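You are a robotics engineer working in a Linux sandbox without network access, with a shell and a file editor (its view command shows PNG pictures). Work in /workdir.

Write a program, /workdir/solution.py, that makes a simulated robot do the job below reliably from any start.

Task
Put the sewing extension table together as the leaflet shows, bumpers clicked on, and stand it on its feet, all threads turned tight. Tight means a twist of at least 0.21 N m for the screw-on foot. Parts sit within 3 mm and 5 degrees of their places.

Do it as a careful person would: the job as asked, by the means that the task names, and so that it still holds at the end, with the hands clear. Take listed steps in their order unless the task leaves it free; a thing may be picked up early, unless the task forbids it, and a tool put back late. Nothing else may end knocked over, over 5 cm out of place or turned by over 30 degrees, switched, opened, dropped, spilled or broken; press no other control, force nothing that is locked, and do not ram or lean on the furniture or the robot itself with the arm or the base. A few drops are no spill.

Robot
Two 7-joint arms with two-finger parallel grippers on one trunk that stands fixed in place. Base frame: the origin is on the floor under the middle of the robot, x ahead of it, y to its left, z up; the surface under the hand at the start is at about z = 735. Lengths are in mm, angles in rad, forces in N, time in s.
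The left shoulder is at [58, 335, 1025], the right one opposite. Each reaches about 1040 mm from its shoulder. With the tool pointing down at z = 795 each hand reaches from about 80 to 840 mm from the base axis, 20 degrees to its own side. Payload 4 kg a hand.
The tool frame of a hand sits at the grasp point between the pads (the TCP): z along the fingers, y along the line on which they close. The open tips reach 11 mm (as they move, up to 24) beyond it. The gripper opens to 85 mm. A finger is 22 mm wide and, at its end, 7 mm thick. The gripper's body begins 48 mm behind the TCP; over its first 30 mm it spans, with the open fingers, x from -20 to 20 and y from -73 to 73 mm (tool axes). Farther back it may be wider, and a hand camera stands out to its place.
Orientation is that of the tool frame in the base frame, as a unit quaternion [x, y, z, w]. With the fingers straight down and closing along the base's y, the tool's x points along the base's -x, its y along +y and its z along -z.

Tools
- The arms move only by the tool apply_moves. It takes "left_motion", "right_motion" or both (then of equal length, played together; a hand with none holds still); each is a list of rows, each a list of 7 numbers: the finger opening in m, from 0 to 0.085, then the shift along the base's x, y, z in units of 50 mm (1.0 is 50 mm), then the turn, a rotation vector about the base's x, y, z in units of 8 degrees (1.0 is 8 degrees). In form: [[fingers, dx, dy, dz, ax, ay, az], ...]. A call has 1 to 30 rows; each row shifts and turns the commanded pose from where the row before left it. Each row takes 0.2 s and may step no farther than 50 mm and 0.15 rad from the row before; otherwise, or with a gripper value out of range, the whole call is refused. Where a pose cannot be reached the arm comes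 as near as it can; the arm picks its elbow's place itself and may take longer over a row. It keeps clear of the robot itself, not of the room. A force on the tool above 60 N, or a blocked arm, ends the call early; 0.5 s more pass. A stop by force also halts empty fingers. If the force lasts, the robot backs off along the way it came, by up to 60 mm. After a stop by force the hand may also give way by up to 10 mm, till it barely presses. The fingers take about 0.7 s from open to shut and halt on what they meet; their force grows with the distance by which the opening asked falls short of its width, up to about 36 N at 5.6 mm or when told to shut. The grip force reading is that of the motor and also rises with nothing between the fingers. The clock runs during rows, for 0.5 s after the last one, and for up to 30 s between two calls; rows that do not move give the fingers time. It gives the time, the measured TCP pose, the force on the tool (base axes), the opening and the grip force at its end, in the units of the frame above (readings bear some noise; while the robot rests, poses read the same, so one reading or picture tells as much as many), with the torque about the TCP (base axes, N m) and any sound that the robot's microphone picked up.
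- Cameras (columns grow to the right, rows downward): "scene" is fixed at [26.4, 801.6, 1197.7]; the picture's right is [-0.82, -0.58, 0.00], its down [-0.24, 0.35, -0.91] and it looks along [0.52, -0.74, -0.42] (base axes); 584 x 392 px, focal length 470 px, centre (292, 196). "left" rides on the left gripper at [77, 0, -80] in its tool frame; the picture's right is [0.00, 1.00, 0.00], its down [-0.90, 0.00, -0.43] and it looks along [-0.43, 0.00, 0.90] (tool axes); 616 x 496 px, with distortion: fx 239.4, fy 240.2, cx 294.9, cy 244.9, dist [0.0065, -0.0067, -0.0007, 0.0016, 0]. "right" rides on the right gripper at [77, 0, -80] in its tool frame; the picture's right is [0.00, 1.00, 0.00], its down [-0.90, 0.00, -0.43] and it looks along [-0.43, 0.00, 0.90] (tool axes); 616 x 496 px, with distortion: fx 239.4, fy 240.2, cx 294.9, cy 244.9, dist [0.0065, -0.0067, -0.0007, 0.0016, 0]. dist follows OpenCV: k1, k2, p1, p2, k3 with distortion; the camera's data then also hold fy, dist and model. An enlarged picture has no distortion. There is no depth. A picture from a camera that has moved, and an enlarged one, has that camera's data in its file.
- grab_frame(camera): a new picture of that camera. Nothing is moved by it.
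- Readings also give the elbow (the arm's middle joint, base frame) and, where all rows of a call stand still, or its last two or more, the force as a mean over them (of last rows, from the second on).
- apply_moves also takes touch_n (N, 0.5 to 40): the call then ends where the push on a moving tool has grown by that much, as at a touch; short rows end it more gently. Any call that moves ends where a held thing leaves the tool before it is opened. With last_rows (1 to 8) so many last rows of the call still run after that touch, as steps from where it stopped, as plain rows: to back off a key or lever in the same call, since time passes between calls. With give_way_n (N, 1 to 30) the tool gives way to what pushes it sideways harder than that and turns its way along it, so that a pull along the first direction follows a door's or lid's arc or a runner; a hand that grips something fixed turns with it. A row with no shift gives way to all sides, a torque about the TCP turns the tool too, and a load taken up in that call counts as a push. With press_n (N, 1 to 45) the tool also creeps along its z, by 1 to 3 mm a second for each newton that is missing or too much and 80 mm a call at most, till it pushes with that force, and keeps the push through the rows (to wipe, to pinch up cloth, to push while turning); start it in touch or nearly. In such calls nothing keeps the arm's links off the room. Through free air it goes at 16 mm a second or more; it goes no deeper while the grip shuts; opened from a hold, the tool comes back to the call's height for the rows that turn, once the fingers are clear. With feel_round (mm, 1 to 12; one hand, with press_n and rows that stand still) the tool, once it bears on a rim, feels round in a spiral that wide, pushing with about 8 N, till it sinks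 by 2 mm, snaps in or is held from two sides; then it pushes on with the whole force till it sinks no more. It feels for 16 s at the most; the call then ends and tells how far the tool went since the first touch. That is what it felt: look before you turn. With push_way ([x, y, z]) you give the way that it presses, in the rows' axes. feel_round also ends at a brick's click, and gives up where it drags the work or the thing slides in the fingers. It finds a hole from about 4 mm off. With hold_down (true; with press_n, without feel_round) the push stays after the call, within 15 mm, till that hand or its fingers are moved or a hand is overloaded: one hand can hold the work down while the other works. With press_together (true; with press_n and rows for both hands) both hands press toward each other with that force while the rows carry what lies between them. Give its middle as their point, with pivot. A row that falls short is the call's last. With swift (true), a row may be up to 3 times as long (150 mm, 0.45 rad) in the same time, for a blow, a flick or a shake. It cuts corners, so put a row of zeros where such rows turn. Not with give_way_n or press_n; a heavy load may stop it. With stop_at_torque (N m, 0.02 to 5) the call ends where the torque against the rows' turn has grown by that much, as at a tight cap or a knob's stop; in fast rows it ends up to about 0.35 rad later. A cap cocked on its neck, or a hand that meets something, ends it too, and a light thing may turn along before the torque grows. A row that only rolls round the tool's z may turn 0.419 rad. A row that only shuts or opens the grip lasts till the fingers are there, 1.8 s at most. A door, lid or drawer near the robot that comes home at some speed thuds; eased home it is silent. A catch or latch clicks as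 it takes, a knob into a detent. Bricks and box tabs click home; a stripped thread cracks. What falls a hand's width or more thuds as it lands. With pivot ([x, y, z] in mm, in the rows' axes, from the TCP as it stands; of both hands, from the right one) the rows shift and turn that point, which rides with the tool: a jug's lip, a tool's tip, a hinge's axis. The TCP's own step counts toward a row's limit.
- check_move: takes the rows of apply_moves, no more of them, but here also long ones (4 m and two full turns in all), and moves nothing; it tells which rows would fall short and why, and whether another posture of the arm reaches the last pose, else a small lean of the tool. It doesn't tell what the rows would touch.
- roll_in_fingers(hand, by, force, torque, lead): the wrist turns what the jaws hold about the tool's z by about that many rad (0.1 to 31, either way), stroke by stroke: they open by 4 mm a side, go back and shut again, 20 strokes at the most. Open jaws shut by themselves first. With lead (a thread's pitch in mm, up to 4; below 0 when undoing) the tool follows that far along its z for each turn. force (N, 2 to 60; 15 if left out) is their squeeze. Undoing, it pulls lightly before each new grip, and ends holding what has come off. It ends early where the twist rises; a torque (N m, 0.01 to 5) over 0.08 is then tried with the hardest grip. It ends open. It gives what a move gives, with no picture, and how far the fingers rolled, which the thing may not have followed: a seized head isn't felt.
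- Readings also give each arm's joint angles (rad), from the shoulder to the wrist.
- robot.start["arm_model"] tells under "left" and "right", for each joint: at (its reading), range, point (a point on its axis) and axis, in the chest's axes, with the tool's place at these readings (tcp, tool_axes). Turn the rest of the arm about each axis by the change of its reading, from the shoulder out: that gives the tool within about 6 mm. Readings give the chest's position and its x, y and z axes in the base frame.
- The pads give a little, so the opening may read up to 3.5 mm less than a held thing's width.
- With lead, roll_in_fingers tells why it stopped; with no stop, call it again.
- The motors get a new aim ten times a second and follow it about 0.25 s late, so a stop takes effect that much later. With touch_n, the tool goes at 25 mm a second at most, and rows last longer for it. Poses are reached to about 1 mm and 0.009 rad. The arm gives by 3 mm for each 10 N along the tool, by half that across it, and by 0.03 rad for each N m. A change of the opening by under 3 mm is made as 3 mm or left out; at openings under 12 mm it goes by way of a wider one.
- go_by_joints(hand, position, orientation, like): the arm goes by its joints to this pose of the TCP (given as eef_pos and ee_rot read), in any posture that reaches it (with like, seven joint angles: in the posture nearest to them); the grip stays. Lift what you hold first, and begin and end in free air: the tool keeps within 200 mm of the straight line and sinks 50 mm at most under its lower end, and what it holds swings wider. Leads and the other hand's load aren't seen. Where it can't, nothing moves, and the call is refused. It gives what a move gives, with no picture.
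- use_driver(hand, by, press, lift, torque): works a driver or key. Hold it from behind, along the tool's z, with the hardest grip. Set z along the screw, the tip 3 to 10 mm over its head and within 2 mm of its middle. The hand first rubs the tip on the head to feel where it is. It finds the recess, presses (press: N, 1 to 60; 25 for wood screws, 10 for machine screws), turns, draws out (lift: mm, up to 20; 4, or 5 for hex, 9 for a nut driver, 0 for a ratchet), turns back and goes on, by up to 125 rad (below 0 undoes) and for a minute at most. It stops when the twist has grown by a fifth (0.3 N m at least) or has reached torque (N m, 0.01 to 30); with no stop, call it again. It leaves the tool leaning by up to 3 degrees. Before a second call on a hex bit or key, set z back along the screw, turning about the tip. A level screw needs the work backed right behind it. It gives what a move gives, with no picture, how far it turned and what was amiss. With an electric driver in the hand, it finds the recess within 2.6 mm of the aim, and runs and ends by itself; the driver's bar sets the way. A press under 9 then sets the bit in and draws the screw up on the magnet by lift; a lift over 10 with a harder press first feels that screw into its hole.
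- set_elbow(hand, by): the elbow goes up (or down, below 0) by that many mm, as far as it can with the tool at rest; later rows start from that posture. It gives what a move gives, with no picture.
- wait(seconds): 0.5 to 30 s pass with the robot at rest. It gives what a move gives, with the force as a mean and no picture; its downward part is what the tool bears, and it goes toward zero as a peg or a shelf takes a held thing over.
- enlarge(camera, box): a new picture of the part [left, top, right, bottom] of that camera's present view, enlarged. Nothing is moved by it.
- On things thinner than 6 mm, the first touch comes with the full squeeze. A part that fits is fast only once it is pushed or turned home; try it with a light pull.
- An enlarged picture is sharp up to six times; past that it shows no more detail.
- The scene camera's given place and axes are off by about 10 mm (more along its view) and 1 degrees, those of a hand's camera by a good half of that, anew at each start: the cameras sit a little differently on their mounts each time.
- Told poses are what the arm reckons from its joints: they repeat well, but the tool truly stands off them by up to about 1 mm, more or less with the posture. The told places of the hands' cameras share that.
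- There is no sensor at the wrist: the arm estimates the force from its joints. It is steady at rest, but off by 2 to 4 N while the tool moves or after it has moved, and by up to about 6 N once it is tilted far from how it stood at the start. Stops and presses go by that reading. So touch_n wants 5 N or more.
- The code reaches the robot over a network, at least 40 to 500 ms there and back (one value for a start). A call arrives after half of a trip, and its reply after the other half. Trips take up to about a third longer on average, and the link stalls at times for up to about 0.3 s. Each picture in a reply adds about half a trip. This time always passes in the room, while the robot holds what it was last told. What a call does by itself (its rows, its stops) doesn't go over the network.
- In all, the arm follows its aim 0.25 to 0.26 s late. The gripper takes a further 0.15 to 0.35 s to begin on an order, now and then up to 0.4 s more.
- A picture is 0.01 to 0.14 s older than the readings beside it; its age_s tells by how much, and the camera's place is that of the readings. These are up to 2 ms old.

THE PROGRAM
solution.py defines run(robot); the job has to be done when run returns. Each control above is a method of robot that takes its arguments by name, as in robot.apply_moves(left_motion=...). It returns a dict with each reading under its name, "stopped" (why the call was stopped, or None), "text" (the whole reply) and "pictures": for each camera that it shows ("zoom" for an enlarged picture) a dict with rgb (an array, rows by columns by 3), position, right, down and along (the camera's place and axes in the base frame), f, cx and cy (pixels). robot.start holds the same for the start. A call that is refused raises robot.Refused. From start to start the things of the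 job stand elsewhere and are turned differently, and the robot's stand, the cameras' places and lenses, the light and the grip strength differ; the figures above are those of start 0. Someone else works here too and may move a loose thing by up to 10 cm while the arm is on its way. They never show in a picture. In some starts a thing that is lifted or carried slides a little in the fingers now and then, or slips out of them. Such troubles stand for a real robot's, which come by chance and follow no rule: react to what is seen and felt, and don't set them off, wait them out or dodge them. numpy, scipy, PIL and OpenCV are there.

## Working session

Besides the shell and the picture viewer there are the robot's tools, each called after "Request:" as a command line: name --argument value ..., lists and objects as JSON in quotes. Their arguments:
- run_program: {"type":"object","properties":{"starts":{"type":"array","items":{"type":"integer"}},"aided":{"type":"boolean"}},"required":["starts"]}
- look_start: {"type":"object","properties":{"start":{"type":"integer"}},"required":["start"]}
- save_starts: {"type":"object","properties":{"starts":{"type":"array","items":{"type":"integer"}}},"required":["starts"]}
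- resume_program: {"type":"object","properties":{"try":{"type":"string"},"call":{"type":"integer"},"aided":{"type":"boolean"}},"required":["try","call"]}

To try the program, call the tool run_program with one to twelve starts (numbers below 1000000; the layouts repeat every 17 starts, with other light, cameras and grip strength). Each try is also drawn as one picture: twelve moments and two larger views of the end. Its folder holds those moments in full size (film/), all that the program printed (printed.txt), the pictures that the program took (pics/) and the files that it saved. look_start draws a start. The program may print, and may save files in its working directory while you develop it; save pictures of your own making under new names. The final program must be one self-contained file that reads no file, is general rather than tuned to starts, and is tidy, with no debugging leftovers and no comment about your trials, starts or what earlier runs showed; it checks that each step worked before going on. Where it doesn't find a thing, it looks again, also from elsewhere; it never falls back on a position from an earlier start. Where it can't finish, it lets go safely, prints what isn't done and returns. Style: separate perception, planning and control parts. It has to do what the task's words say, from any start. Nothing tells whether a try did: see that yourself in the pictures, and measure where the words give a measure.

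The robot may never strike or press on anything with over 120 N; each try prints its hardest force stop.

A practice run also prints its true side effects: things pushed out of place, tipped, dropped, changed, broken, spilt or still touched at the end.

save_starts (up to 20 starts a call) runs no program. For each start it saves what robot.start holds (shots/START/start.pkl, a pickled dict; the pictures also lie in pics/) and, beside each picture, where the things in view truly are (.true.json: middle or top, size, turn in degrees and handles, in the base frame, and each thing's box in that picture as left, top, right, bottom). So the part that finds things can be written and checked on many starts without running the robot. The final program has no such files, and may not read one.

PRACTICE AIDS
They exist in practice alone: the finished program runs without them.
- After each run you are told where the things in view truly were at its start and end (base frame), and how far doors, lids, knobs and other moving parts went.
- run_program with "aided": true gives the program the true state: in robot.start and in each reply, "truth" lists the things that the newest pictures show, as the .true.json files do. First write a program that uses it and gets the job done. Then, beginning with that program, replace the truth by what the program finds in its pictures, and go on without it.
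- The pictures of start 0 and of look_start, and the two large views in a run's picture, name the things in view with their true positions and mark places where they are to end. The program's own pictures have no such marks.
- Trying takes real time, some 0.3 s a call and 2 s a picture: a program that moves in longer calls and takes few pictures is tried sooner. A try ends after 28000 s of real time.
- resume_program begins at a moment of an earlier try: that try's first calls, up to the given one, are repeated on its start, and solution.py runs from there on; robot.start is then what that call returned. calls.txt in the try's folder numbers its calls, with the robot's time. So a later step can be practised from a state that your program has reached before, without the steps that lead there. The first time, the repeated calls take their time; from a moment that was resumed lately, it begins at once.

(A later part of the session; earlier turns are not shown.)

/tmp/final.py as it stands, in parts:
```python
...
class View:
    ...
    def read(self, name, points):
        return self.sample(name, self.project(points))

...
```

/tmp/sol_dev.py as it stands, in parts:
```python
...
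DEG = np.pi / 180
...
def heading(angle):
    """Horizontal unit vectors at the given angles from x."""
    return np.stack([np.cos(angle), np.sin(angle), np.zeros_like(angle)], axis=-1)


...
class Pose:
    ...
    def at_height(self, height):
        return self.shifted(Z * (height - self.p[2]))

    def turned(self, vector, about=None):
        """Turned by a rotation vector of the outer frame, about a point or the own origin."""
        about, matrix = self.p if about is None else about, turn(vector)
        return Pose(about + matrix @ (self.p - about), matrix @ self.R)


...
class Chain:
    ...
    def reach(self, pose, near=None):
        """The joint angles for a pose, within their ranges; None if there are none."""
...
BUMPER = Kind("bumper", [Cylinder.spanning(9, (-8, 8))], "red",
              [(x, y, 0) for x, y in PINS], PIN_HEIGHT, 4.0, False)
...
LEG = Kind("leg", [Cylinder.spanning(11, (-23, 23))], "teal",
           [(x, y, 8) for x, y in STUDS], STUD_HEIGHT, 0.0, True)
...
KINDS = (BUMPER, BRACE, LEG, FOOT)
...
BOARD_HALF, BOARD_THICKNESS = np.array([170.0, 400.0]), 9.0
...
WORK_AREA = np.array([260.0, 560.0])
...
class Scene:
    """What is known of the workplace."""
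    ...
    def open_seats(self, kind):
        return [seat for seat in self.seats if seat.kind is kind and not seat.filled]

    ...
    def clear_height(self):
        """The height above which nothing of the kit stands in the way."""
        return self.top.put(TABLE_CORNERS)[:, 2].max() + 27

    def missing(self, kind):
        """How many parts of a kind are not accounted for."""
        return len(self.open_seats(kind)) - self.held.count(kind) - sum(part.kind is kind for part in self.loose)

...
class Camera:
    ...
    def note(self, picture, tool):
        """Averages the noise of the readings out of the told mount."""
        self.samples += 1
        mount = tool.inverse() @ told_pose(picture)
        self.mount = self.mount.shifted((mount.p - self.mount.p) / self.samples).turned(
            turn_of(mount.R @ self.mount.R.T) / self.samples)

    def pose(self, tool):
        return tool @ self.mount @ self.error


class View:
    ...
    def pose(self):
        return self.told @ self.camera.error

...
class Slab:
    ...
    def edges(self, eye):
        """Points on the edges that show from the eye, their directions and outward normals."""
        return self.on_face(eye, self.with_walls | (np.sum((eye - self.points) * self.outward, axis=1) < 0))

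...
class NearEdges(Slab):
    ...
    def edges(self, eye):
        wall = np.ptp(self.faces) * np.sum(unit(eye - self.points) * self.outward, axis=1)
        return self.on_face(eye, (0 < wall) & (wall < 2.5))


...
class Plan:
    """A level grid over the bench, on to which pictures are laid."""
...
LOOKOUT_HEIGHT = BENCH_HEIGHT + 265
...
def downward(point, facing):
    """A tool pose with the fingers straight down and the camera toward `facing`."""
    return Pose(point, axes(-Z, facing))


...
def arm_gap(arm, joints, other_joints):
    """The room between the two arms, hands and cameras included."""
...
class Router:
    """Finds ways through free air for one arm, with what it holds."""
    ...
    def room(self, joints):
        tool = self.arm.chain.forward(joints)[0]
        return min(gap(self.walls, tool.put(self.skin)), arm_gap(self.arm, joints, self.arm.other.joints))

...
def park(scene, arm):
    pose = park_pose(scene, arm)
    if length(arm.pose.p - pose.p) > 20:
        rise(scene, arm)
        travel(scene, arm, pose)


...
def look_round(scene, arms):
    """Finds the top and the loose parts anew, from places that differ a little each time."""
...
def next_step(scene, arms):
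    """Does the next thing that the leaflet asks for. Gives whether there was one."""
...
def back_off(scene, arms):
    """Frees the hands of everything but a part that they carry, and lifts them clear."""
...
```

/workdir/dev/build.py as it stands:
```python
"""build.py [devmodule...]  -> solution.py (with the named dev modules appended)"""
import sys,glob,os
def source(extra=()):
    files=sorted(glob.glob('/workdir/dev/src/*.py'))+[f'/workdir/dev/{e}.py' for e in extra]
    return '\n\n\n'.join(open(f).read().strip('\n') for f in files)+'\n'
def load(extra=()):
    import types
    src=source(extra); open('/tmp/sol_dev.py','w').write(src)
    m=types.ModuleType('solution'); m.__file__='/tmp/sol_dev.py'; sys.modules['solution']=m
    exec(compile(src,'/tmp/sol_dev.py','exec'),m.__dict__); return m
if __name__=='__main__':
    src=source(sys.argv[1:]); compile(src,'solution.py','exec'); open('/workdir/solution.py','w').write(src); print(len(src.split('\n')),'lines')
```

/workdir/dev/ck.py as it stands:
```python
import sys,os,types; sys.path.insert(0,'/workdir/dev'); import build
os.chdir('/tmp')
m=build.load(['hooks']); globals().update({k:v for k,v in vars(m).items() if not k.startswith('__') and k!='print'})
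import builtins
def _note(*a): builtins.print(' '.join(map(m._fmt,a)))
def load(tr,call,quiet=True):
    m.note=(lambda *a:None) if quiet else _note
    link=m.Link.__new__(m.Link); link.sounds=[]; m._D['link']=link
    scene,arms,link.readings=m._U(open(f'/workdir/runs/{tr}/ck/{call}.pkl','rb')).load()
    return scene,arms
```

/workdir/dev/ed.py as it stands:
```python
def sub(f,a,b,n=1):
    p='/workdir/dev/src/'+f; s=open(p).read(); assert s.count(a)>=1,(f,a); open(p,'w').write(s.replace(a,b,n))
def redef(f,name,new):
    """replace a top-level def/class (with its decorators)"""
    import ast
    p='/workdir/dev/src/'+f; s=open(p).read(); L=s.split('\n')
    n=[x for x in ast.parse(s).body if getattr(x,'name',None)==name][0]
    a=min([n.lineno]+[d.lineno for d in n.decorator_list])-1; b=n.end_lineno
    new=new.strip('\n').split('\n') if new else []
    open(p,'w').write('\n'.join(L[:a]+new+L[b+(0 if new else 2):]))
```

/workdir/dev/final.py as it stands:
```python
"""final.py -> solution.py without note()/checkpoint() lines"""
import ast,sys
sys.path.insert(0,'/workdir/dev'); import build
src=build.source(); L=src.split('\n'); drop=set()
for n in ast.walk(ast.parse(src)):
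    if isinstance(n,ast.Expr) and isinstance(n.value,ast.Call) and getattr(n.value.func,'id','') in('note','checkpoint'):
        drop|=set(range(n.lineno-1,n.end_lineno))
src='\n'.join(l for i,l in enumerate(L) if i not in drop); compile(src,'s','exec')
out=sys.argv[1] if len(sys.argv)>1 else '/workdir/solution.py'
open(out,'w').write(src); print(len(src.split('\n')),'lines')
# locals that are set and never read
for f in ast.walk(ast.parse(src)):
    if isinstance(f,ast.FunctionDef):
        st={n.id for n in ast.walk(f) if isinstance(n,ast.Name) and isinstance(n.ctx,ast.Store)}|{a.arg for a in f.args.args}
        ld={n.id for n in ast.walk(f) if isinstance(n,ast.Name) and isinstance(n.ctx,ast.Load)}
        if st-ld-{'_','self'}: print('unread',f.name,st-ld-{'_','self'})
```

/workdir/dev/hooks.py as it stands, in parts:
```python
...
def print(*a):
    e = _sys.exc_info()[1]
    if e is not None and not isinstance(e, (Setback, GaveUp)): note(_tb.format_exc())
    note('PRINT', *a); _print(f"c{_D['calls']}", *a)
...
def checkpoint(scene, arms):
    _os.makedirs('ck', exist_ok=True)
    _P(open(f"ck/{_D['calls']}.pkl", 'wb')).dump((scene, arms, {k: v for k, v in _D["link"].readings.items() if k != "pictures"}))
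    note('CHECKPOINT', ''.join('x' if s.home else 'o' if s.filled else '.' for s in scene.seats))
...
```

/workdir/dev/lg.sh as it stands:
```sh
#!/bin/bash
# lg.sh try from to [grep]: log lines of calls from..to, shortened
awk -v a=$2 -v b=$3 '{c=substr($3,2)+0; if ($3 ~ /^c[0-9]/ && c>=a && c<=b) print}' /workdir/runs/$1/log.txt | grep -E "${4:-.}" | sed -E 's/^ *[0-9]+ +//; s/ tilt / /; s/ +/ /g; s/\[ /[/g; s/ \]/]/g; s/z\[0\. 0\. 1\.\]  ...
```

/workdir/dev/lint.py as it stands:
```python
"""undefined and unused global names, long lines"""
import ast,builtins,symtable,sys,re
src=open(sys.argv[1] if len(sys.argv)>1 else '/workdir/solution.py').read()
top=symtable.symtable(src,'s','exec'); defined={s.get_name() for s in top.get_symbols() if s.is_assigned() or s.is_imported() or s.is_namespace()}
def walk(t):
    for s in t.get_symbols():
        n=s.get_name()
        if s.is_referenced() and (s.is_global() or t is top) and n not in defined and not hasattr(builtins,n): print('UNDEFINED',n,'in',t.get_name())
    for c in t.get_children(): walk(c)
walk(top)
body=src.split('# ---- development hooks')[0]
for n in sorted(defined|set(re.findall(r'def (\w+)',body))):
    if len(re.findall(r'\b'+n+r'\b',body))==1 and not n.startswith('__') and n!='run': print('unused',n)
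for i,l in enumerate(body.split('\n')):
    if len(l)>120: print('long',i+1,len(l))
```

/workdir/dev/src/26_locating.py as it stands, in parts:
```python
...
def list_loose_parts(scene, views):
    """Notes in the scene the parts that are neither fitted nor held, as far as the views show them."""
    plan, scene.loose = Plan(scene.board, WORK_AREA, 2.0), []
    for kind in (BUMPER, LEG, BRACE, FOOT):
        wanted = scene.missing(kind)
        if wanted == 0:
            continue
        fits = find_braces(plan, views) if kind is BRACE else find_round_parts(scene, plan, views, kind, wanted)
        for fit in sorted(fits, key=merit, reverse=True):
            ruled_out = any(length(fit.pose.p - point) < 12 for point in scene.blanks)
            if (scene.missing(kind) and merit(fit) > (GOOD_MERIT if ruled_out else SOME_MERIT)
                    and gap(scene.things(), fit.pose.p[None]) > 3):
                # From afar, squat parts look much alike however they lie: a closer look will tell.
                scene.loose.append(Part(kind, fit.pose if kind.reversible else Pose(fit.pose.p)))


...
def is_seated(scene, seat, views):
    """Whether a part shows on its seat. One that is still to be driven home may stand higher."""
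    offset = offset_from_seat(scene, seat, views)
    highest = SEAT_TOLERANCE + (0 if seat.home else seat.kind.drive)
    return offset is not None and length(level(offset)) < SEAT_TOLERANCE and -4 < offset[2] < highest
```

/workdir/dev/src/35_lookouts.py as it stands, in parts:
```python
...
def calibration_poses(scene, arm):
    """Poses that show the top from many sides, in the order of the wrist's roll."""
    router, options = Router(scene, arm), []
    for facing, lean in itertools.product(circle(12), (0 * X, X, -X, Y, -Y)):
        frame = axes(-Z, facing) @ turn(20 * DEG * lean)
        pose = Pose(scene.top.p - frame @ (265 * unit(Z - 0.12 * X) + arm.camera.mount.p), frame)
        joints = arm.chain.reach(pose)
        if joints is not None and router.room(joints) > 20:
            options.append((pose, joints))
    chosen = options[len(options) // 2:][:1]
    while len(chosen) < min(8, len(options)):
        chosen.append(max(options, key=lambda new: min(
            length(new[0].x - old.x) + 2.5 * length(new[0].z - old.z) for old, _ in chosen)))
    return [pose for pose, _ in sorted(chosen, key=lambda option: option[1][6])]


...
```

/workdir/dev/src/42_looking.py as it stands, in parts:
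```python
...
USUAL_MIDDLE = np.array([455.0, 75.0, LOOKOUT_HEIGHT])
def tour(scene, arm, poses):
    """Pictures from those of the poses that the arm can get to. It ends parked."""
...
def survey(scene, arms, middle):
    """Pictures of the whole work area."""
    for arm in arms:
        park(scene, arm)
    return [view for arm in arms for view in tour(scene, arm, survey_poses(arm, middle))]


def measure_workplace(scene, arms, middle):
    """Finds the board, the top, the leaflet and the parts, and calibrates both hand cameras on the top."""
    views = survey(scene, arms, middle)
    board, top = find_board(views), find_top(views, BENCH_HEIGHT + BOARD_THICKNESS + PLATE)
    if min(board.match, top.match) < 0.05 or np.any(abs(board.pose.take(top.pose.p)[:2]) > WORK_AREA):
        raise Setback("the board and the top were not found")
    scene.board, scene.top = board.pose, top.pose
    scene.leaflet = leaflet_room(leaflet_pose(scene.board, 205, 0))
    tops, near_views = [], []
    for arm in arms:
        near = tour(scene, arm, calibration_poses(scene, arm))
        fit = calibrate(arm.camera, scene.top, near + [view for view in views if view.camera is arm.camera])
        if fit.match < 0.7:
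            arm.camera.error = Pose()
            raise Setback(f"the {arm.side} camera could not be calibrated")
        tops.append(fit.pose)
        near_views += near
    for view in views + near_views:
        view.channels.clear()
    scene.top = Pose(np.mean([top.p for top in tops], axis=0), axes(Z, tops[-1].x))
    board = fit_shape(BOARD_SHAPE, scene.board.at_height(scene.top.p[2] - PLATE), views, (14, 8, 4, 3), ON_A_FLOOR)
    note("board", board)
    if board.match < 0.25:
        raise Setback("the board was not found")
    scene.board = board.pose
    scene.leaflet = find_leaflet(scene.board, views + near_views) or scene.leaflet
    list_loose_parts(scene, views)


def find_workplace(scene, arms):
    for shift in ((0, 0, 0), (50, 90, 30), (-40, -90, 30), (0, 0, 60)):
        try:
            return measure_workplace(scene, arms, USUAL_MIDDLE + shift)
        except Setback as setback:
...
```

View /workdir/view/v.png

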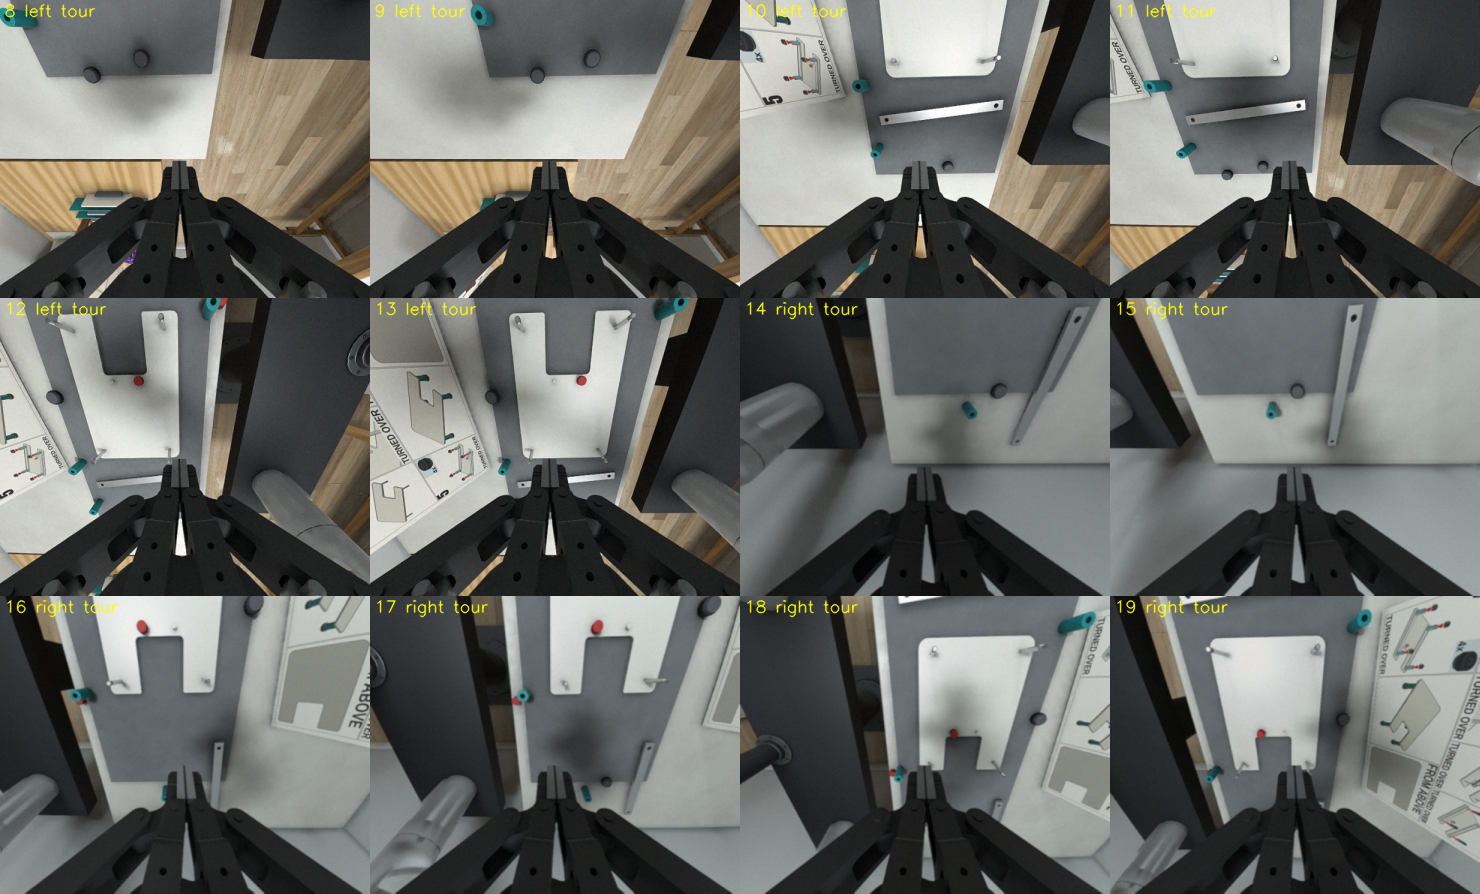

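```bash
cd /workdir; cat > /tmp/e1.py <<'E'
import sys; sys.path.insert(0,'dev')
from ed import *
redef('35_lookouts.py','survey_poses','''
def roomy_posture(router, pose):
    """The arm's joint angles in a pose, if it has room there; otherwise None."""
    joints = router.arm.chain.reach(pose)
    return joints if joints is not None and router.room(joints) > 20 else None


def survey_poses(scene, arm, middle, span):
    """Poses in two rows, `span` before and behind the middle, from which a camera covers its half of the work area."""
    side, router = np.sign(arm.chain.shoulder[1]), Router(scene, arm)
    places = [(-span, 405, 12), (span, 405, 12), (span, 205, 0), (-span, 205, 0), (-span, 5, 0), (span, 5, 0)]
    poses = [downward(middle + (x, side * y, 0), -side * Y).turned(side * lean * DEG * X) for x, y, lean in places]
    return [pose for pose in poses if roomy_posture(router, pose) is not None]
''')
sub('35_lookouts.py','''        joints = arm.chain.reach(pose)
        if joints is not None and router.room(joints) > 20:
            options''','''        joints = roomy_posture(router, pose)
        if joints is not None:
            options''')
f='42_looking.py'
redef(f,'survey','''
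def survey(scene, arms, middle, span=75):
    """Pictures of the whole work area."""
    for arm in arms:
        park(scene, arm)
    return [view for arm in arms for view in tour(scene, arm, survey_poses(scene, arm, middle, span))]


def take_stock(scene, arms, middle, views):
    """Lists the loose parts. Any that do not show are sought on their seats, and from over the board's edges."""
    scene.loose = []
    list_loose_parts(scene, views)
    for seat in scene.seats:
        if not seat.filled and scene.missing(seat.kind):
            seat.filled = is_seated(scene, seat, views)
    if any(scene.missing(kind) for kind in KINDS):
        list_loose_parts(scene, survey(scene, arms, middle, span=BOARD_HALF[0]))
''')
sub(f,'''or scene.leaflet
    list_loose_parts(scene, views)''','''or scene.leaflet
    take_stock(scene, arms, scene.board.at_height(middle[2]).p, views)''')
sub(f,'''    list_loose_parts(scene, views)
    for seat in scene.seats:
        if not seat.filled and scene.missing(seat.kind):
            seat.filled = is_seated(scene, seat, views)


def track_top''','''    take_stock(scene, arms, middle, views)


def track_top''')
sub('26_locating.py','''    """Notes in the scene the parts that are neither fitted nor held, as far as the views show them."""
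    plan, scene.loose = Plan(scene.board, WORK_AREA, 2.0), []''','''    """Notes in the scene the parts that are not accounted for, as far as the views show them."""
    plan = Plan(scene.board, WORK_AREA, 2.0)''')
E
python3 /tmp/e1.py; cat dev/fake.py; cat > /tmp/sv.py <<'E'
import sys; sys.path.insert(0,'/workdir/dev')
from ck import *
import glob
for d in sorted(glob.glob('/workdir/runs/02[013]_*')):
    tr=d.split('/')[-1]; c=sorted(int(f.split('/')[-1][:-4]) for f in glob.glob(d+'/ck/*.pkl'))
    out=[]
    for call in (c[0],c[-1]):
        scene,arms=load(tr,call)
        h=max(LOOKOUT_HEIGHT, scene.clear_height() + 70)
        for span in (75,170):
            n=[[len(survey_poses(scene,a,scene.board.at_height(h).p + 25 * heading(2.4 * k) - 15 * X,span)) for a in arms] for k in range(1,6)]
            out.append(np.min(n,axis=0))
    s0=Scene(); 
    print(tr,scene.board.p.round(),*out,[len(survey_poses(s0,a,USUAL_MIDDLE+sh,75)) for sh in ((0, 0, 0), (50, 90, 30), (-40, -90, 30), (0, 0, 60)) for a in arms])
E
python3 /tmp/sv.py
```

```text
"""offline scenes from the saved truth"""
import sys,pickle,time; sys.path.insert(0,'/workdir/dev')
from data import *
from truth import truth
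class FakeRobot:
    def __init__(s,st): s.start=pickle.load(open(f'/workdir/shots/{st}/start.pkl','rb'))
def set_joints(arm,q):
    p=arm.chain.forward(q)[0]; r=arm.link.readings
    r[arm.side+'_joint angles']=list(q); r[arm.side+'_eef_pos']=list(p.p); r[arm.side+'_ee_rot']=list(Rotation.from_matrix(p.R).as_quat())
def fake(st):
    arms=make_arms(FakeRobot(st)); scene=Scene(); T=truth(st)
    for t in T:
        c=np.array(t['centre'],float); yw=t['yaw']*DEG
        if 'board' in t['name']: scene.board=Pose((*c[:2],744),turn(Z*(yw+np.pi/2)))
        elif 'table top' in t['name']: scene.top=Pose((*c[:2],749.5),turn(Z*yw))
    for t in T:
        c=np.array(t['centre'],float); yw=t['yaw']*DEG
        for k in KINDS:
            if t['name'].endswith(k.name):
                pose=Pose(c,turn(Z*yw))
                tl=t['tilt']*DEG
                if tl>2*DEG:
                    l=scene.board.take(c); out=scene.board.R@(np.sign(l[0])*X if 170-abs(l[0])<400-abs(l[1]) else np.sign(l[1])*Y)
                    if t['tilt']>85: pose=pose.turned(tl*pose.x)
                    elif k is BRACE:
                        best=None
                        for r in np.arange(-16,17,1.):
                            for q in np.arange(-4,4.1,.25):
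                                P=pose.turned(r*DEG*pose.x).turned(q*DEG*pose.y); g=abs(gap(scene.surfaces(),P.put(k.skin)))+abs(angle_between(P.z,Z)-tl)/DEG*.3
                                if best is None or g<best[0]: best=(g,P)
                        pose=best[1]
                    else: pose=pose.turned(tl*np.cross(Z,out))
                pose=pose.shifted(-Z*gap(scene.surfaces(),pose.put(k.skin)))
                p=Part(k,pose); p.truth=t; scene.loose.append(p)
    L=[t for t in T if 'leaflet' in t['name']]
    if L:
        yw=(L[0]['yaw']+90)*DEG; c=np.array(L[0]['centre'])-96.5*heading(yw); c[2]=735
        scene.leaflet=leaflet_room(Pose(c,turn(yw*Z)@turn(LEAFLET_LEAN*Y)),-220,220)
    else: scene.leaflet=leaflet_room(leaflet_pose(scene.board,250,0),-300,300)
    if scene.board.x[0]<0: scene.board=scene.board.turned(np.pi*Z)
    for a in arms: set_joints(a,a.chain.reach(park_pose(scene,a)))
    return scene,arms
020_start123 [490.  93. 744.] [6 6] [6 5] [6 6] [6 5] [6, 6, 6, 5, 6, 6, 6, 6]
020_start34 [531.  49. 744.] [6 5] [5 4] [6 5] [5 4] [6, 6, 6, 5, 6, 6, 6, 6]
020_start35 [533.  54. 744.] [6 5] [5 4] [6 4] [5 3] [6, 4, 6, 3, 6, 5, 6, 4]
020_start39 [481. 100. 744.] [6 6] [6 5] [6 6] [6 5] [6, 6, 6, 5, 6, 6, 6, 6]
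021_start41 [390.  85. 744.] [6 6] [4 3] [6 6] [4 3] [6, 6, 6, 5, 6, 6, 6, 6]
021_start42 [379.  99. 744.] [6 6] [4 3] [6 6] [4 3] [6, 6, 6, 5, 6, 6, 6, 6]
021_start43 [391. 141. 744.] [6 6] [5 2] [6 6] [5 2] [6, 6, 6, 5, 6, 6, 6, 6]
021_start46 [435.  51. 744.] [6 6] [6 5] [6 6] [6 5] [6, 6, 6, 5, 6, 6, 6, 6]
021_start47 [546. 150. 744.] [6 5] [4 3] [6 5] [4 3] [6, 6, 6, 5, 6, 6, 6, 6]
021_start49 [541. -37. 744.] [5 6] [4 5] [5 6] [4 5] [6, 6, 6, 5, 6, 6, 6, 6]
021_start50 [439.  58. 744.] [6 6] [6 5] [6 6] [6 5] [6, 6, 6, 5, 6, 6, 6, 6]
021_start52 [533.  54. 744.] [6 5] [5 4] [6 5] [5 4] [6, 6, 6, 5, 6, 6, 6, 6]
023_start51 [530.  50. 744.] [6 5] [5 5] [6 5] [5 5] [6, 6, 6, 5, 6, 6, 6, 6]
023_start53 [431. -49. 744.] [6 6] [5 6] [6 6] [5 6] [6, 6, 6, 5, 6, 6, 6, 6]
023_start54 [436.  94. 744.] [6 6] [6 5] [6 6] [6 5] [6, 6, 6, 5, 6, 6, 6, 6]
023_start56 [480. 100. 744.] [6 6] [6 5] [6 6] [6 5] [6, 6, 6, 5, 6, 6, 6, 6]
023_start57 [386. -35. 744.] [6 6] [4 4] [6 6] [4 4] [6, 6, 6, 5, 6, 6, 6, 6]
023_start61 [480. 150. 743.] [6 5] [6 5] [6 5] [6 5] [6, 6, 6, 5, 6, 6, 6, 6]
023_start62 [470.  41. 744.] [6 6] [6 5] [6 6] [6 5] [6, 6, 6, 5, 6, 6, 6, 6]
023_start65 [480.  99. 743.] [6 6] [6 5] [6 6] [6 5] [6, 6, 6, 5, 6, 6, 6, 6]
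023_start69 [533.  55. 744.] [6 5] [5 4] [6 5] [5 4] [6, 6, 6, 5, 6, 6, 6, 6]
023_start80 [434.  51. 744.] [6 6] [6 5] [6 6] [6 5] [6, 6, 6, 5, 6, 6, 6, 6]
```

```bash
cd /workdir; cat > /tmp/sv.py <<'E'
import sys; sys.path.insert(0,'/workdir/dev')
from ck import *
import glob
for tr in ('020_start35','021_start47','021_start49','023_start61','021_start43','023_start57'):
    d='/workdir/runs/'+tr; c=sorted(int(f.split('/')[-1][:-4]) for f in glob.glob(d+'/ck/*.pkl'))
    scene,arms=load(tr,c[0])
    for sc,middle,span in [(Scene(),USUAL_MIDDLE,75)]+[(scene,scene.board.at_height(1000).p + 25 * heading(2.4 * k) - 15 * X,s) for k in (1,2,3) for s in (75,170)]:
        out=[]
        for arm in arms:
            side, router = np.sign(arm.chain.shoulder[1]), Router(sc, arm)
            places = [(-span, 405, 12), (span, 405, 12), (span, 205, 0), (-span, 205, 0), (-span, 5, 0), (span, 5, 0)]
            poses = [downward(middle + (x, side * y, 0), -side * Y).turned(side * lean * DEG * X) for x, y, lean in places]
            for p in poses:
                j=arm.chain.reach(p)
                out.append('  -' if j is None else f"{min(router.room(j),99):3.0f}"+('a' if arm_gap(arm,j,arm.other.joints)<21 else ''))
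            out.append('|')
        print(tr,span,' '.join(out))
E
python3 /tmp/sv.py
```

```text
020_start35 75  30  30  30  30  30  30 |  30  30  30  30  30  30 |
020_start35 75  30  30  30  30  30  30 |  30  30  30  30  30  30 |
020_start35 170  30  30  30  30  30  30 |  30  30  30  30  30   - |
020_start35 75  30  30  30  30  30  30 |  30  30  30  30  30  30 |
020_start35 170  30  30  30  30  30   - |  30  30  30  30  30   - |
020_start35 75  30  30  30  30  30  30 |  30  30  30  30  30   - |
020_start35 170  30  30  30  30  30   - |  30  30   -  30  30   - |
021_start47 75  30  30  30  30  30  30 |  30  30  30  30  30  30 |
021_start47 75  30  30  30  30  30  30 |  30  30  30  30  30   - |
021_start47 170  30  30  30  30  30  30 |  30  30   -  30  30   - |
021_start47 75  30  30  30  30  30  30 |  30  30  30  30  30   - |
021_start47 170  30  30  30  30  30   - |  30  30   -  30  30   - |
021_start47 75  30  30  30  30  30  30 |  30  30  30  30  30   - |
021_start47 170  30   -  30  30  30   - |  30   -   -  30  30   - |
021_start49 75  30  30  30  30  30  30 |  30  30  30  30  30  30 |
021_start49 75  30  30  30  30  30  30 |  30  30  30  30  30  30 |
021_start49 170  30  30  30  30  30   - |  30  30  30  30  30   - |
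021_start49 75  30  30  30  30  30  30 |  30  30  30  30  30  30 |
021_start49 170  30  30  30  30  30   - |  30  30  30  30  30   - |
021_start49 75  30  30  30  30  30  30 |  30  30  30  30  30  30 |
021_start49 170  30  30  30  30  30   - |  30  30  30  30  30   - |
023_start61 75  30  30  30  30  30  30 |  30  30  30  30  30  30 |
023_start61 75  30  30  30  30  30  30 |  30  30  30  30  30   - |
023_start61 170  30  30  30  30  30  30 |  30  30  30  30  30   - |
023_start61 75  30  30  30  30  30  30 |  30  30  30  30  30  30 |
023_start61 170  30  30  30  30  30  30 |  30  30  30  30  30   - |
023_start61 75  30  30  30  30  30  30 |  30  30  30  30  30   - |
023_start61 170  30  30  30  30  30  30 |  30  30  30  30  30   - |
021_start43 75  30  30  30  30  30  30 |  30  30  30  30  30  30 |
021_start43 75  30  30  30  30  30  30 |  30  30  30  30  30  30 |
021_start43 170  30  30  30  30 -13  30 | -13  30  30 -13 -13   - |
021_start43 75  30  30  30  30  30  30 |  30  30  30  30  30  30 |
021_start43 170  30  30  30  23   8  30 |   8  30  30   8   8  30 |
021_start43 75  30  30  30  30  30  30 |  30  30  30  30  30  30 |
021_start43 170  30  30  30  30  21  30 |  21  30  30  21  21   - |
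023_start57 75  30  30  30  30  30  30 |  30  30  30  30  30  30 |
023_start57 75  30  30  30  30  30  30 |  30  30  30  30  30  30 |
023_start57 170  30  30  30 -18 -18  30 |  30  30  30 -18 -18  30 |
023_start57 75  30  30  30  30  30  30 |  30  30  30  30  30  30 |
023_start57 170  24  30  30   3   3  30 |  30  30  30   3   3  30 |
023_start57 75  30  30  30  30  30  30 |  30  30  30  30  30  30 |
023_start57 170  30  30  30  16  16  30 |  30  30  30  16  16  30 |
```

```bash
cd /workdir; cat > /tmp/e1.py <<'E'
import sys; sys.path.insert(0,'dev')
from ed import *
f='35_lookouts.py'
sub(f,'''    places = [(-span, 405, 12), (span, 405, 12), (span, 205, 0), (-span, 205, 0), (-span, 5, 0), (span, 5, 0)]
''','''    near = max(-span, NEAREST_LOOKOUT - middle[0])
    places = [(near, 405, 12), (span, 405, 12), (span, 205, 0), (near, 205, 0), (near, 5, 0), (span, 5, 0)]
''')
sub(f,'''def roomy_posture''','''NEAREST_LOOKOUT = 245.0     # to the robot's trunk


def roomy_posture''')
E
python3 /tmp/e1.py; cat > dev/do_look.py <<'E'
look_round(scene, arms)
note([f'{p.kind.name}{p.pose.p.round()}' for p in scene.loose])
for i in range(8):
    if not scene.open_seats(BUMPER): break
    try: next_step(scene, arms)
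    except Setback as e:
        note('SETBACK', e); back_off(scene, arms); look_round(scene, arms)
    checkpoint(scene, arms)
E
echo '{"try":"024_start54","call":191,"ck":137,"do":"/workdir/dev/do_look.py"}' > dev/resume.json; python3 dev/build.py hooks; tail -2 runs/024_start54/calls.txt; ls runs/024_start54/ck
```

```text
2861 lines
190 468.2 s grab_frame
191 472.2 s go_by_joints
124.pkl
137.pkl
```

Request:
resume_program --try "024_start54" --call 191

```text
start 54: the program ran to its end; ended at 632 s after 75 calls; force stops 0; side effects: none; picture: runs/025_start54/film.png
truly, at the start (base frame, mm): extension table top middle [436.0, 92.0, 778.0], turned -89.0 degrees; table brace middle [383.0, 310.0, 748.0], turned -173.0 degrees; table brace middle [583.0, -311.0, 748.0], turned -86.0 degrees; table leg middle [589.0, 446.0, 767.0], turned 101.0 degrees; table leg middle [437.0, -338.0, 758.0], turned -83.0 degrees; table leg middle [591.0, 258.0, 767.0], turned 15.0 degrees; table leg middle [275.0, -58.0, 767.0], turned 156.0 degrees; red bumper middle [280.0, 97.0, 752.0], turned -67.0 degrees; red bumper middle [252.0, -92.0, 743.0], turned 153.0 degrees; screw-on foot middle [396.0, 461.0, 753.0], turned 150.0 degrees; screw-on foot middle [600.0, 86.0, 753.0], turned 73.0 degrees; screw-on foot middle [454.0, 488.0, 753.0], turned 6.0 degrees; screw-on foot middle [492.0, -300.0, 753.0], turned -141.0 degrees; assembly board middle [436.0, 92.0, 739.0], turned -89.0 degrees; leaflet middle [765.0, 87.0, 868.0], turned -82.0 degrees
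truly, at the end (base frame, mm): extension table top middle [436.0, 92.0, 778.0], turned -89.0 degrees; table brace middle [428.0, 316.0, 748.0], turned -173.0 degrees; table brace middle [583.0, -311.0, 748.0], turned -86.0 degrees; table leg middle [578.0, 404.0, 767.0], turned 98.0 degrees; table leg middle [437.0, -338.0, 758.0], turned -83.0 degrees; table leg middle [591.0, 258.0, 767.0], turned 15.0 degrees; table leg middle [275.0, -58.0, 767.0], turned 156.0 degrees; red bumper middle [409.0, 53.0, 758.0], turned -143.0 degrees; red bumper middle [465.0, 54.0, 758.0], turned 64.0 degrees; screw-on foot middle [396.0, 461.0, 753.0], turned 150.0 degrees; screw-on foot middle [600.0, 86.0, 753.0], turned 73.0 degrees; screw-on foot middle [499.0, 489.0, 753.0], turned 11.0 degrees; screw-on foot middle [492.0, -300.0, 753.0], turned -141.0 degrees; assembly board middle [436.0, 92.0, 739.0], turned -89.0 degrees; leaflet middle [765.0, 87.0, 868.0], turned -82.0 degrees
```

```bash
cd /workdir; W=200 dev/lg.sh 025_start54 190 300 | grep -v " top <"
```

```text
516.6 c217 v12 list_loose_parts bumper[251. -74. 743.] leg[577. 405. 768.] leg[590. 259. 767.] leg[437. -338. 758.] leg[274. -57. 767.] brace[427. 317. 748.] brace[584. -310. 746.] foot[498. 491. 754.
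516.6 c217 v12 ['bumper[251. -74. 743.]', 'leg[577. 405. 768.]', 'leg[590. 259. 767.]', 'leg[437. -338. 758.]', 'leg[274. -57. 767.]', 'brace[427. 317. 748.]', 'brace[584. -310. 746.]', 'foot[498. 491
516.6 c217 v12 plan_next left bumper P[251.45 -73.79 743.36] yaw 0.00 shift [38. 28. 8.] tool P[247.29 -75.51 760.86] z[0. 0. -1.] yaw -157.50 slack 8.0
544.7 c225 v15 ends [0.91 1. 0.01 0.91 1. 0.02 0.94 1. 0.08]
544.7 c225 v15 closed_end [-0.01 -0. 1.]
544.7 c225 v15 examine P[252.06 -73.28 742.85] z[-0.02 -0.01 1.] yaw -0.00 moved [0.62 0.5 -0.51]
564.0 c230 v16 taken [-0.11 0.01 -0.06] 17.60
564.0 c231 v17 in hand <[-10.27 0.21 19.36] [-0. -3.23] m1.00 c5.6 n29 d2.01>
566.4 c232 v17 CHECKPOINT x...........
578.7 c236 v17 CHECKPOINT x...........
578.7 c236 v17 plan_next left bumper P[340.61 -158.29 751.68] z[0. -0. 1.] yaw 61.16 direct [38. 28. 8.] tool P[340.61 -158.29 770.68] z[0. 0. -1.] yaw -120.00 slack 8.0
587.2 c243 v20 ends [0.91 1. 0.01 0.9 1. 0. 0.95 1. 0.]
587.2 c243 v20 closed_end [-0. -0.03 1.]
587.2 c243 v20 examine P[340.04 -157.88 751.81] z[0. -0.01 1.] yaw 0.00 moved [-0.57 0.41 0.14]
596.8 c247 v21 taken [0.25 -0.25 0.58] 17.60
596.8 c248 v22 in hand <[-0.6 0.21 20.77] [-0. -2.49] m1.00 c6.1 n27 d2.10>
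599.1 c249 v22 CHECKPOINT x...........
611.8 c253 v24 line up 1.25 [0.9 -0.59 0.49]
613.5 c255 v25 line up 0.42 [0.07 -0.42 0.61]
613.5 c256 v26 in hand <[-0.65 0.19 21.] [-0. -2.82] m1.00 c7.7 n27 d2.15>
613.5 c256 v26 slide 0.15
617.0 c257 v26 probe [0. 0. 0.] 6.06 [0.48 0.3 -6.06]
618.8 c258 v26 slip on [0.98 -0.1 1.04] [-0.7 0.7 5.8]
626.4 c262 v26 stop row 8 (left hand) touch
629.2 c263 v26 text heard: snap
629.2 c263 v26 press 25 [0.1 -0.5 -0.68] [-5.7 5.8 24.9]
630.9 c266 v28 seat bumper <[464.72 55.62 757.21] [0. -0.03] m1.00 c8.0 n44 d1.02> [0.32 0.03 -0.91]
630.9 c266 v28 CHECKPOINT xx..........
630.9 c266 v28 END
```

```bash
cd /workdir; cat > dev/do_look.py <<'E'
_llp = list_loose_parts
def list_loose_parts(scene, views):
    globals()['list_loose_parts'] = _llp
    _llp(scene, views)
    scene.loose = [p for p in scene.loose if p.kind is LEG and p.pose.p[1] < 300]
look_round(scene, arms)
for p in scene.loose: note(p.kind.name, p.pose.p)
E
python3 dev/build.py hooks
```

```text
2861 lines
```

Request:
resume_program --try "024_start54" --call 191

```text
start 54: the program ran to its end; ended at 581 s after 50 calls; force stops 0; side effects: none; picture: runs/026_start54/film.png
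truly, at the start (base frame, mm): extension table top middle [436.0, 92.0, 778.0], turned -89.0 degrees; table brace middle [383.0, 310.0, 748.0], turned -173.0 degrees; table brace middle [583.0, -311.0, 748.0], turned -86.0 degrees; table leg middle [589.0, 446.0, 767.0], turned 101.0 degrees; table leg middle [437.0, -338.0, 758.0], turned -83.0 degrees; table leg middle [591.0, 258.0, 767.0], turned 15.0 degrees; table leg middle [275.0, -58.0, 767.0], turned 156.0 degrees; red bumper middle [280.0, 97.0, 752.0], turned -67.0 degrees; red bumper middle [252.0, -92.0, 743.0], turned 153.0 degrees; screw-on foot middle [396.0, 461.0, 753.0], turned 150.0 degrees; screw-on foot middle [600.0, 86.0, 753.0], turned 73.0 degrees; screw-on foot middle [454.0, 488.0, 753.0], turned 6.0 degrees; screw-on foot middle [492.0, -300.0, 753.0], turned -141.0 degrees; assembly board middle [436.0, 92.0, 739.0], turned -89.0 degrees; leaflet middle [765.0, 87.0, 868.0], turned -82.0 degrees
truly, at the end (base frame, mm): extension table top middle [436.0, 92.0, 778.0], turned -89.0 degrees; table brace middle [428.0, 316.0, 748.0], turned -173.0 degrees; table brace middle [583.0, -311.0, 748.0], turned -86.0 degrees; table leg middle [437.0, -338.0, 758.0], turned -83.0 degrees; table leg middle [591.0, 258.0, 767.0], turned 15.0 degrees; table leg middle [275.0, -58.0, 767.0], turned 156.0 degrees; red bumper middle [409.0, 53.0, 758.0], turned -143.0 degrees; red bumper middle [252.0, -74.0, 743.0], turned 153.0 degrees; screw-on foot middle [396.0, 461.0, 753.0], turned 150.0 degrees; screw-on foot middle [600.0, 86.0, 753.0], turned 73.0 degrees; screw-on foot middle [492.0, -300.0, 753.0], turned -141.0 degrees
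```

```bash
cd /workdir; W=120 dev/lg.sh 026_start54 190 300 | grep -v " top <" | cut -c1-120; python3 dev/runs.py 026_start54 4 0.6 12 13 14 15 16 17 18 19 20 21 22
```

```text
517.4 c217 v12 list_loose_parts leg[577. 405. 768.] leg[437. -338. 758.] leg[590. 259. 767.] leg[274. -57. 767.] brace[4
517.4 c217 v12 seat bumper <[464.45 55.36 757.76] [0. 0.] m0.00 c0.0 n0 d10.00> [0. 0. 0.]
517.4 c217 v12 seat brace <[350.7 91. 759.32] [0.06 0.01] m0.22 c0.2 n221 d0.49> [0.05 -0.01 5.56]
517.4 c217 v12 seat brace <[520.63 94.42 759.59] [0.03 -0.01] m0.24 c0.3 n246 d0.47> [0.09 -0.04 5.82]
517.4 c217 v12 seat leg <[348.16 216.03 780.76] [0. 0.] m0.00 c0.0 n0 d10.00> [0. 0. 0.]
517.4 c217 v12 seat leg <[518.13 219.48 780.76] [0. 0.] m0.00 c0.0 n0 d10.00> [0. 0. 0.]
517.4 c217 v12 seat leg <[353.25 -33.92 780.76] [0. 0.] m0.00 c0.0 n0 d10.00> [0. 0. 0.]
517.4 c217 v12 seat leg <[523.21 -30.46 780.76] [0. 0.] m0.00 c0.0 n0 d10.00> [0. 0. 0.]
517.4 c217 v12 seat foot <[348.13 216.14 825.06] [0.01 0.] m0.05 c0.0 n11 d0.98> [-0.12 -0.03 12.3]
517.4 c217 v12 seat foot <[518.11 219.58 819.98] [0. -0.] m0.09 c0.0 n25 d0.87> [-0.1 -0.01 7.22]
517.4 c217 v12 seat foot <[353.25 -33.9 810.3] [-0. -0.] m0.03 c0.0 n7 d1.38> [-0.02 -0. -2.46]
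517.4 c217 v12 seat foot <[523.22 -30.47 817.31] [-0. -0.] m0.07 c0.0 n17 d0.79> [0.01 0. 4.55]
580.6 c241 v23 list_loose_parts leg[437. -338. 758.] leg[590. 259. 767.] leg[274. -57. 767.] bumper[252. -73. 743.] leg[
580.6 c241 v23 leg [437.22 -337.63 758.08]
580.6 c241 v23 leg [590.43 259.42 767.47]
580.6 c241 v23 leg [274.39 -57.32 767.21]
580.6 c241 v23 bumper [252.42 -73.36 743.16]
580.6 c241 v23 leg [576.98 405.84 767.83]
580.6 c241 v23 brace [426.95 317.45 748.98]
580.6 c241 v23 brace [583.48 -309.52 746.17]
580.6 c241 v23 foot [497.64 490.74 753.96]
580.6 c241 v23 foot [599.69 87.68 753.38]
580.6 c241 v23 foot [395.35 462.66 753.96]
580.6 c241 v23 foot [492.39 -299.83 751.61]
580.6 c241 v23 END
```

View /workdir/view/v.png

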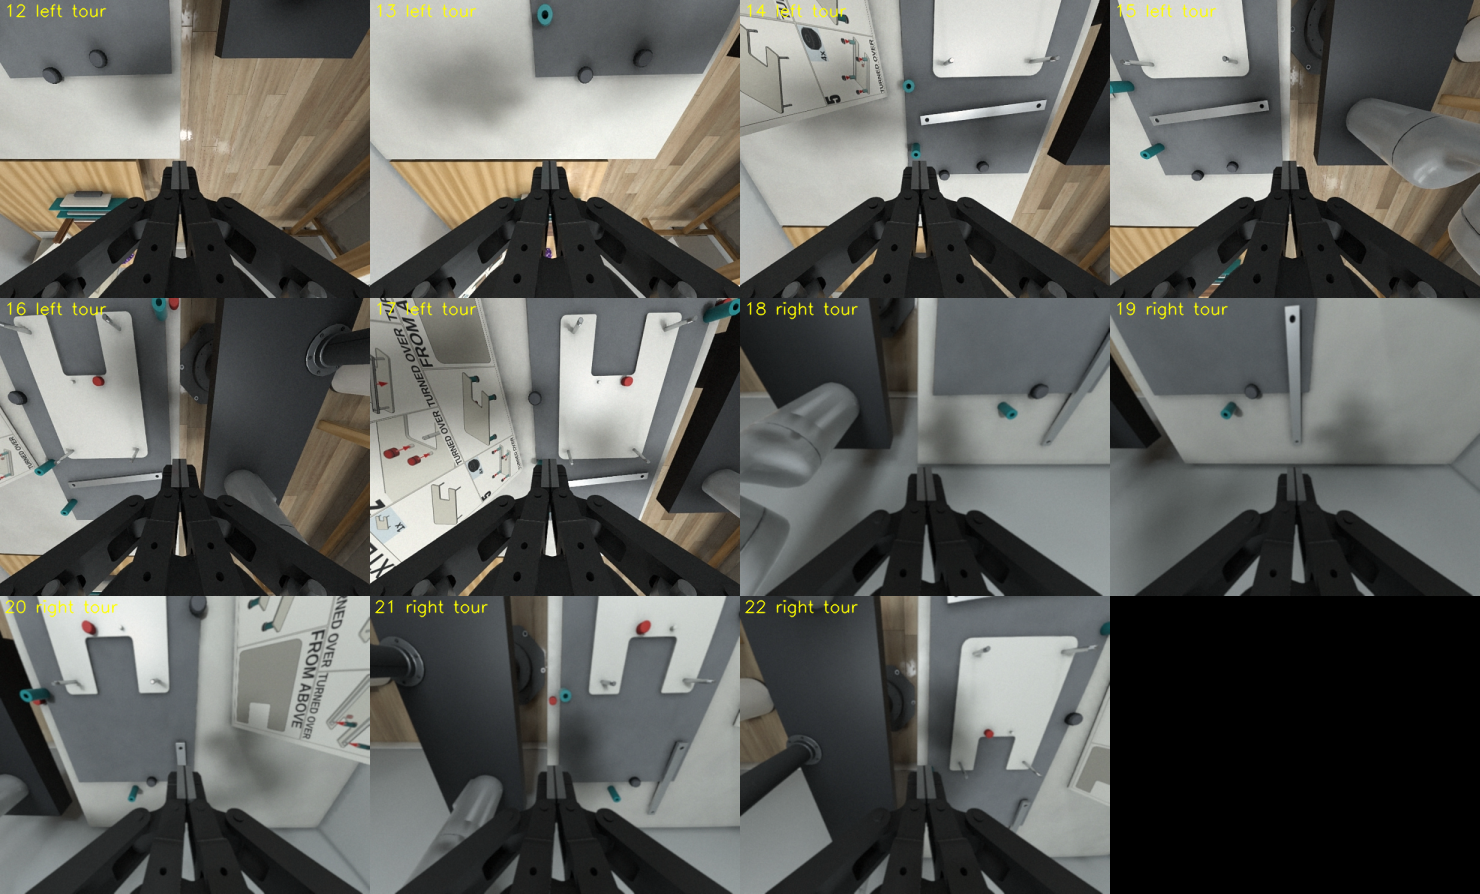

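```bash
cd /workdir
python3 dev/final.py; python3 dev/lint.py solution.py; python3 -c "import ast,sys; ast.parse(open('solution.py').read())"; sed -n 1,40p solution.py; grep -n "open(\|pickle\|note(\|checkpoint\|truth\|tru(\|print(" solution.py; grep -n "#" solution.py | grep -v "# ====" | cut -c1-170; awk 'length>120' solution.py | wc -l
```

```text
2751 lines
"""Puts the sewing extension table together and stands it on its feet.

The file has five parts: models, perception, planning, control and the job itself.
Lengths are in mm, angles in rad, forces in N and twists in N m.
"""
import contextlib
import functools
import itertools
from dataclasses import dataclass, field

import cv2
import numpy as np
from scipy import ndimage, optimize
from scipy.spatial.transform import Rotation


class Setback(Exception):
    """A step went wrong in a way that a fresh look and another try may mend."""


class Refusal(Setback):
    """The robot refused a call."""


class GaveUp(Exception):
    """The job cannot be finished."""


# ======================================================================================
# Models: geometry
# ======================================================================================

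X, Y, Z = np.eye(3)
DEG = np.pi / 180


def length(vectors):
    return np.sqrt(np.sum(np.square(vectors), axis=-1))


529:    def note(self, picture, tool):
2024:            self.camera.note(picture, self.pose)
2147:            print(f"Looking again: {setback}.")
2708:            print(f"Trying again: {setback}.")
2747:        print(f"Giving up: {reason}.")
2750:    print(f"Not done: {'; '.join(faults)}." if faults else "Done: the table is put together and stands on its feet.")
30:# Models: geometry
217:# Models: the robot
334:# Models: the kit and the workplace
343:    tint: str           # the picture channel in which it stands out
344:    places: list        # where its underside sits, in the top's frame
345:    mouth: float        # how high above the top's face it meets its stud or pin
346:    drive: float        # how much of its way from there it may have to be pressed or screwed
347:    reversible: bool    # whether it fits either way up
377:# The board's frame lies on the middle of its face, with x away from the robot.
383:# The hands stay clear of what may stand past the bench's ends and behind it.
387:# The leaflet leans back. Its frame lies on the middle of its lower edge, with z up its face.
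415:    turned: float = 0.0     # how far a foot has been screwed on
416:    presses: int = 0        # how often a bumper has been pressed
417:    home: bool = False      # whether a bumper has clicked, or a foot is tight
433:    held: list = field(default_factory=list)        # the kinds of the parts that are in a hand
434:    blanks: list = field(default_factory=list)      # where a closer look found no part
491:# Perception: cameras and pictures
606:# Perception: fitting shapes to the edges in pictures
638:    signed: bool        # whether it always has more of its tint than what lies round it
639:    with_walls: bool    # whether edges count that have their wall in view
706:    points: np.ndarray      # on the shape, in its frame
707:    planes: np.ndarray      # normals, in the camera's frame
708:    contrast: np.ndarray    # in units of the least that counts
711:    swells: bool            # whether blur may have made the whole outline a pixel wider or narrower
712:    play: float = 0.0       # how far the edges may truly lie from where the shape has them
790:    match: float = 0.0      # the share of the edges in view that were found where the pose puts them
791:    contrast: float = 0.0   # their mean contrast, in units of the least that counts
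793:    doubt: float = FREE     # how loosely the edges pin down the shape's middle
833:# Perception: searching the bench
1003:# Perception: locating the top and the parts
1042:                # From afar, squat parts look much alike however they lie: a closer look will tell.
1136:# Planning: room and routes
1228:# Planning: grips
1231:FLOOR_ROOM = 1.5        # left between the finger tips and what lies under them
1232:SLACKS = (8.0, 4.0)     # left between each open finger and the part
1234:GRIP_DEPTH = {BUMPER: 5.0, BRACE: 2.4, LEG: 4.0, FOOT: 6.9}     # of the finger tips below the middle
1239:    tool: Pose          # where the tool takes the part
1240:    part: Pose          # the part in the tool frame
1241:    width: float        # between the pads
1243:    up: np.ndarray      # the direction in the part's frame that points up when it is let go
1265:    # A brace is held a little off its middle, so that the hand's camera sees the hole at its front.
1358:# Planning: which hand takes which part where
1361:EASY_RADIUS = 470.0     # the distance from its shoulder at which a hand works best
1363:SPARE_GRIPS = 3         # how many ways there have to be to turn a part on from where it is set down
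1374:    direct: bool        # whether the part goes straight on to its seat, or is set down first
1375:    receiver: "Arm"     # the arm that is to fit it
1602:# Planning: where to look from
1605:NEAREST_LOOKOUT = 245.0     # to the robot's trunk
1660:# Planning: pressing and screwing
1708:    facing: np.ndarray      # where the turning hand's camera points at the start of a stroke, in the top's frame
1755:# Planning: turning the table over
1757:# The table is dragged to where there is room, tipped on to a long side, and tipped again on to its feet.
1759:SIDE_LEAN = 99.1 * DEG      # on a long side, it rests on the top's edge and on two feet
1760:BACK_OFF = 60.0             # the straight way in to a grip and out of it
1771:    tool: Pose          # in the top's frame
1773:    path: list          # the poses of the top
1925:# Control: the arms
1957:        self.load = None    # the transfer under way
2077:# Control: looking
2240:# Control: handling parts
2243:HOVER = 5.0         # between a part and the tip of its stud or pin, while it is lined up
2244:LINED_UP = 0.6      # how far it may then be off to the side
2245:ENTERED = 3.5       # how far it has to sink before it counts as being on
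2246:SEATED = 6.0        # how far above its seat a part may be let go
2387:    if seat.kind is FOOT:       # its thread stops it at the very tip
2392:            feel_on(arm, seated.at_height(arm.pose.p[2]), ENTERED)      # it has caught on the stud's shoulder
2465:# Control: screwing
2468:FREE_TURN = 31.5        # a foot turns at least this far before it bears on its leg
2469:SURE_TURN = 42.0        # and should be tight by now
2473:PROOFS = 3              # how often in a row a foot has to take the twist, as the arm only estimates it
2576:# Control: turning the table over
2629:# The job
2707:        except (Setback, ValueError) as setback:     # the latter from pictures that no shape can be fitted to
2746:    except Exception as reason:     # whatever went wrong, the hands have to let go safely
0
```

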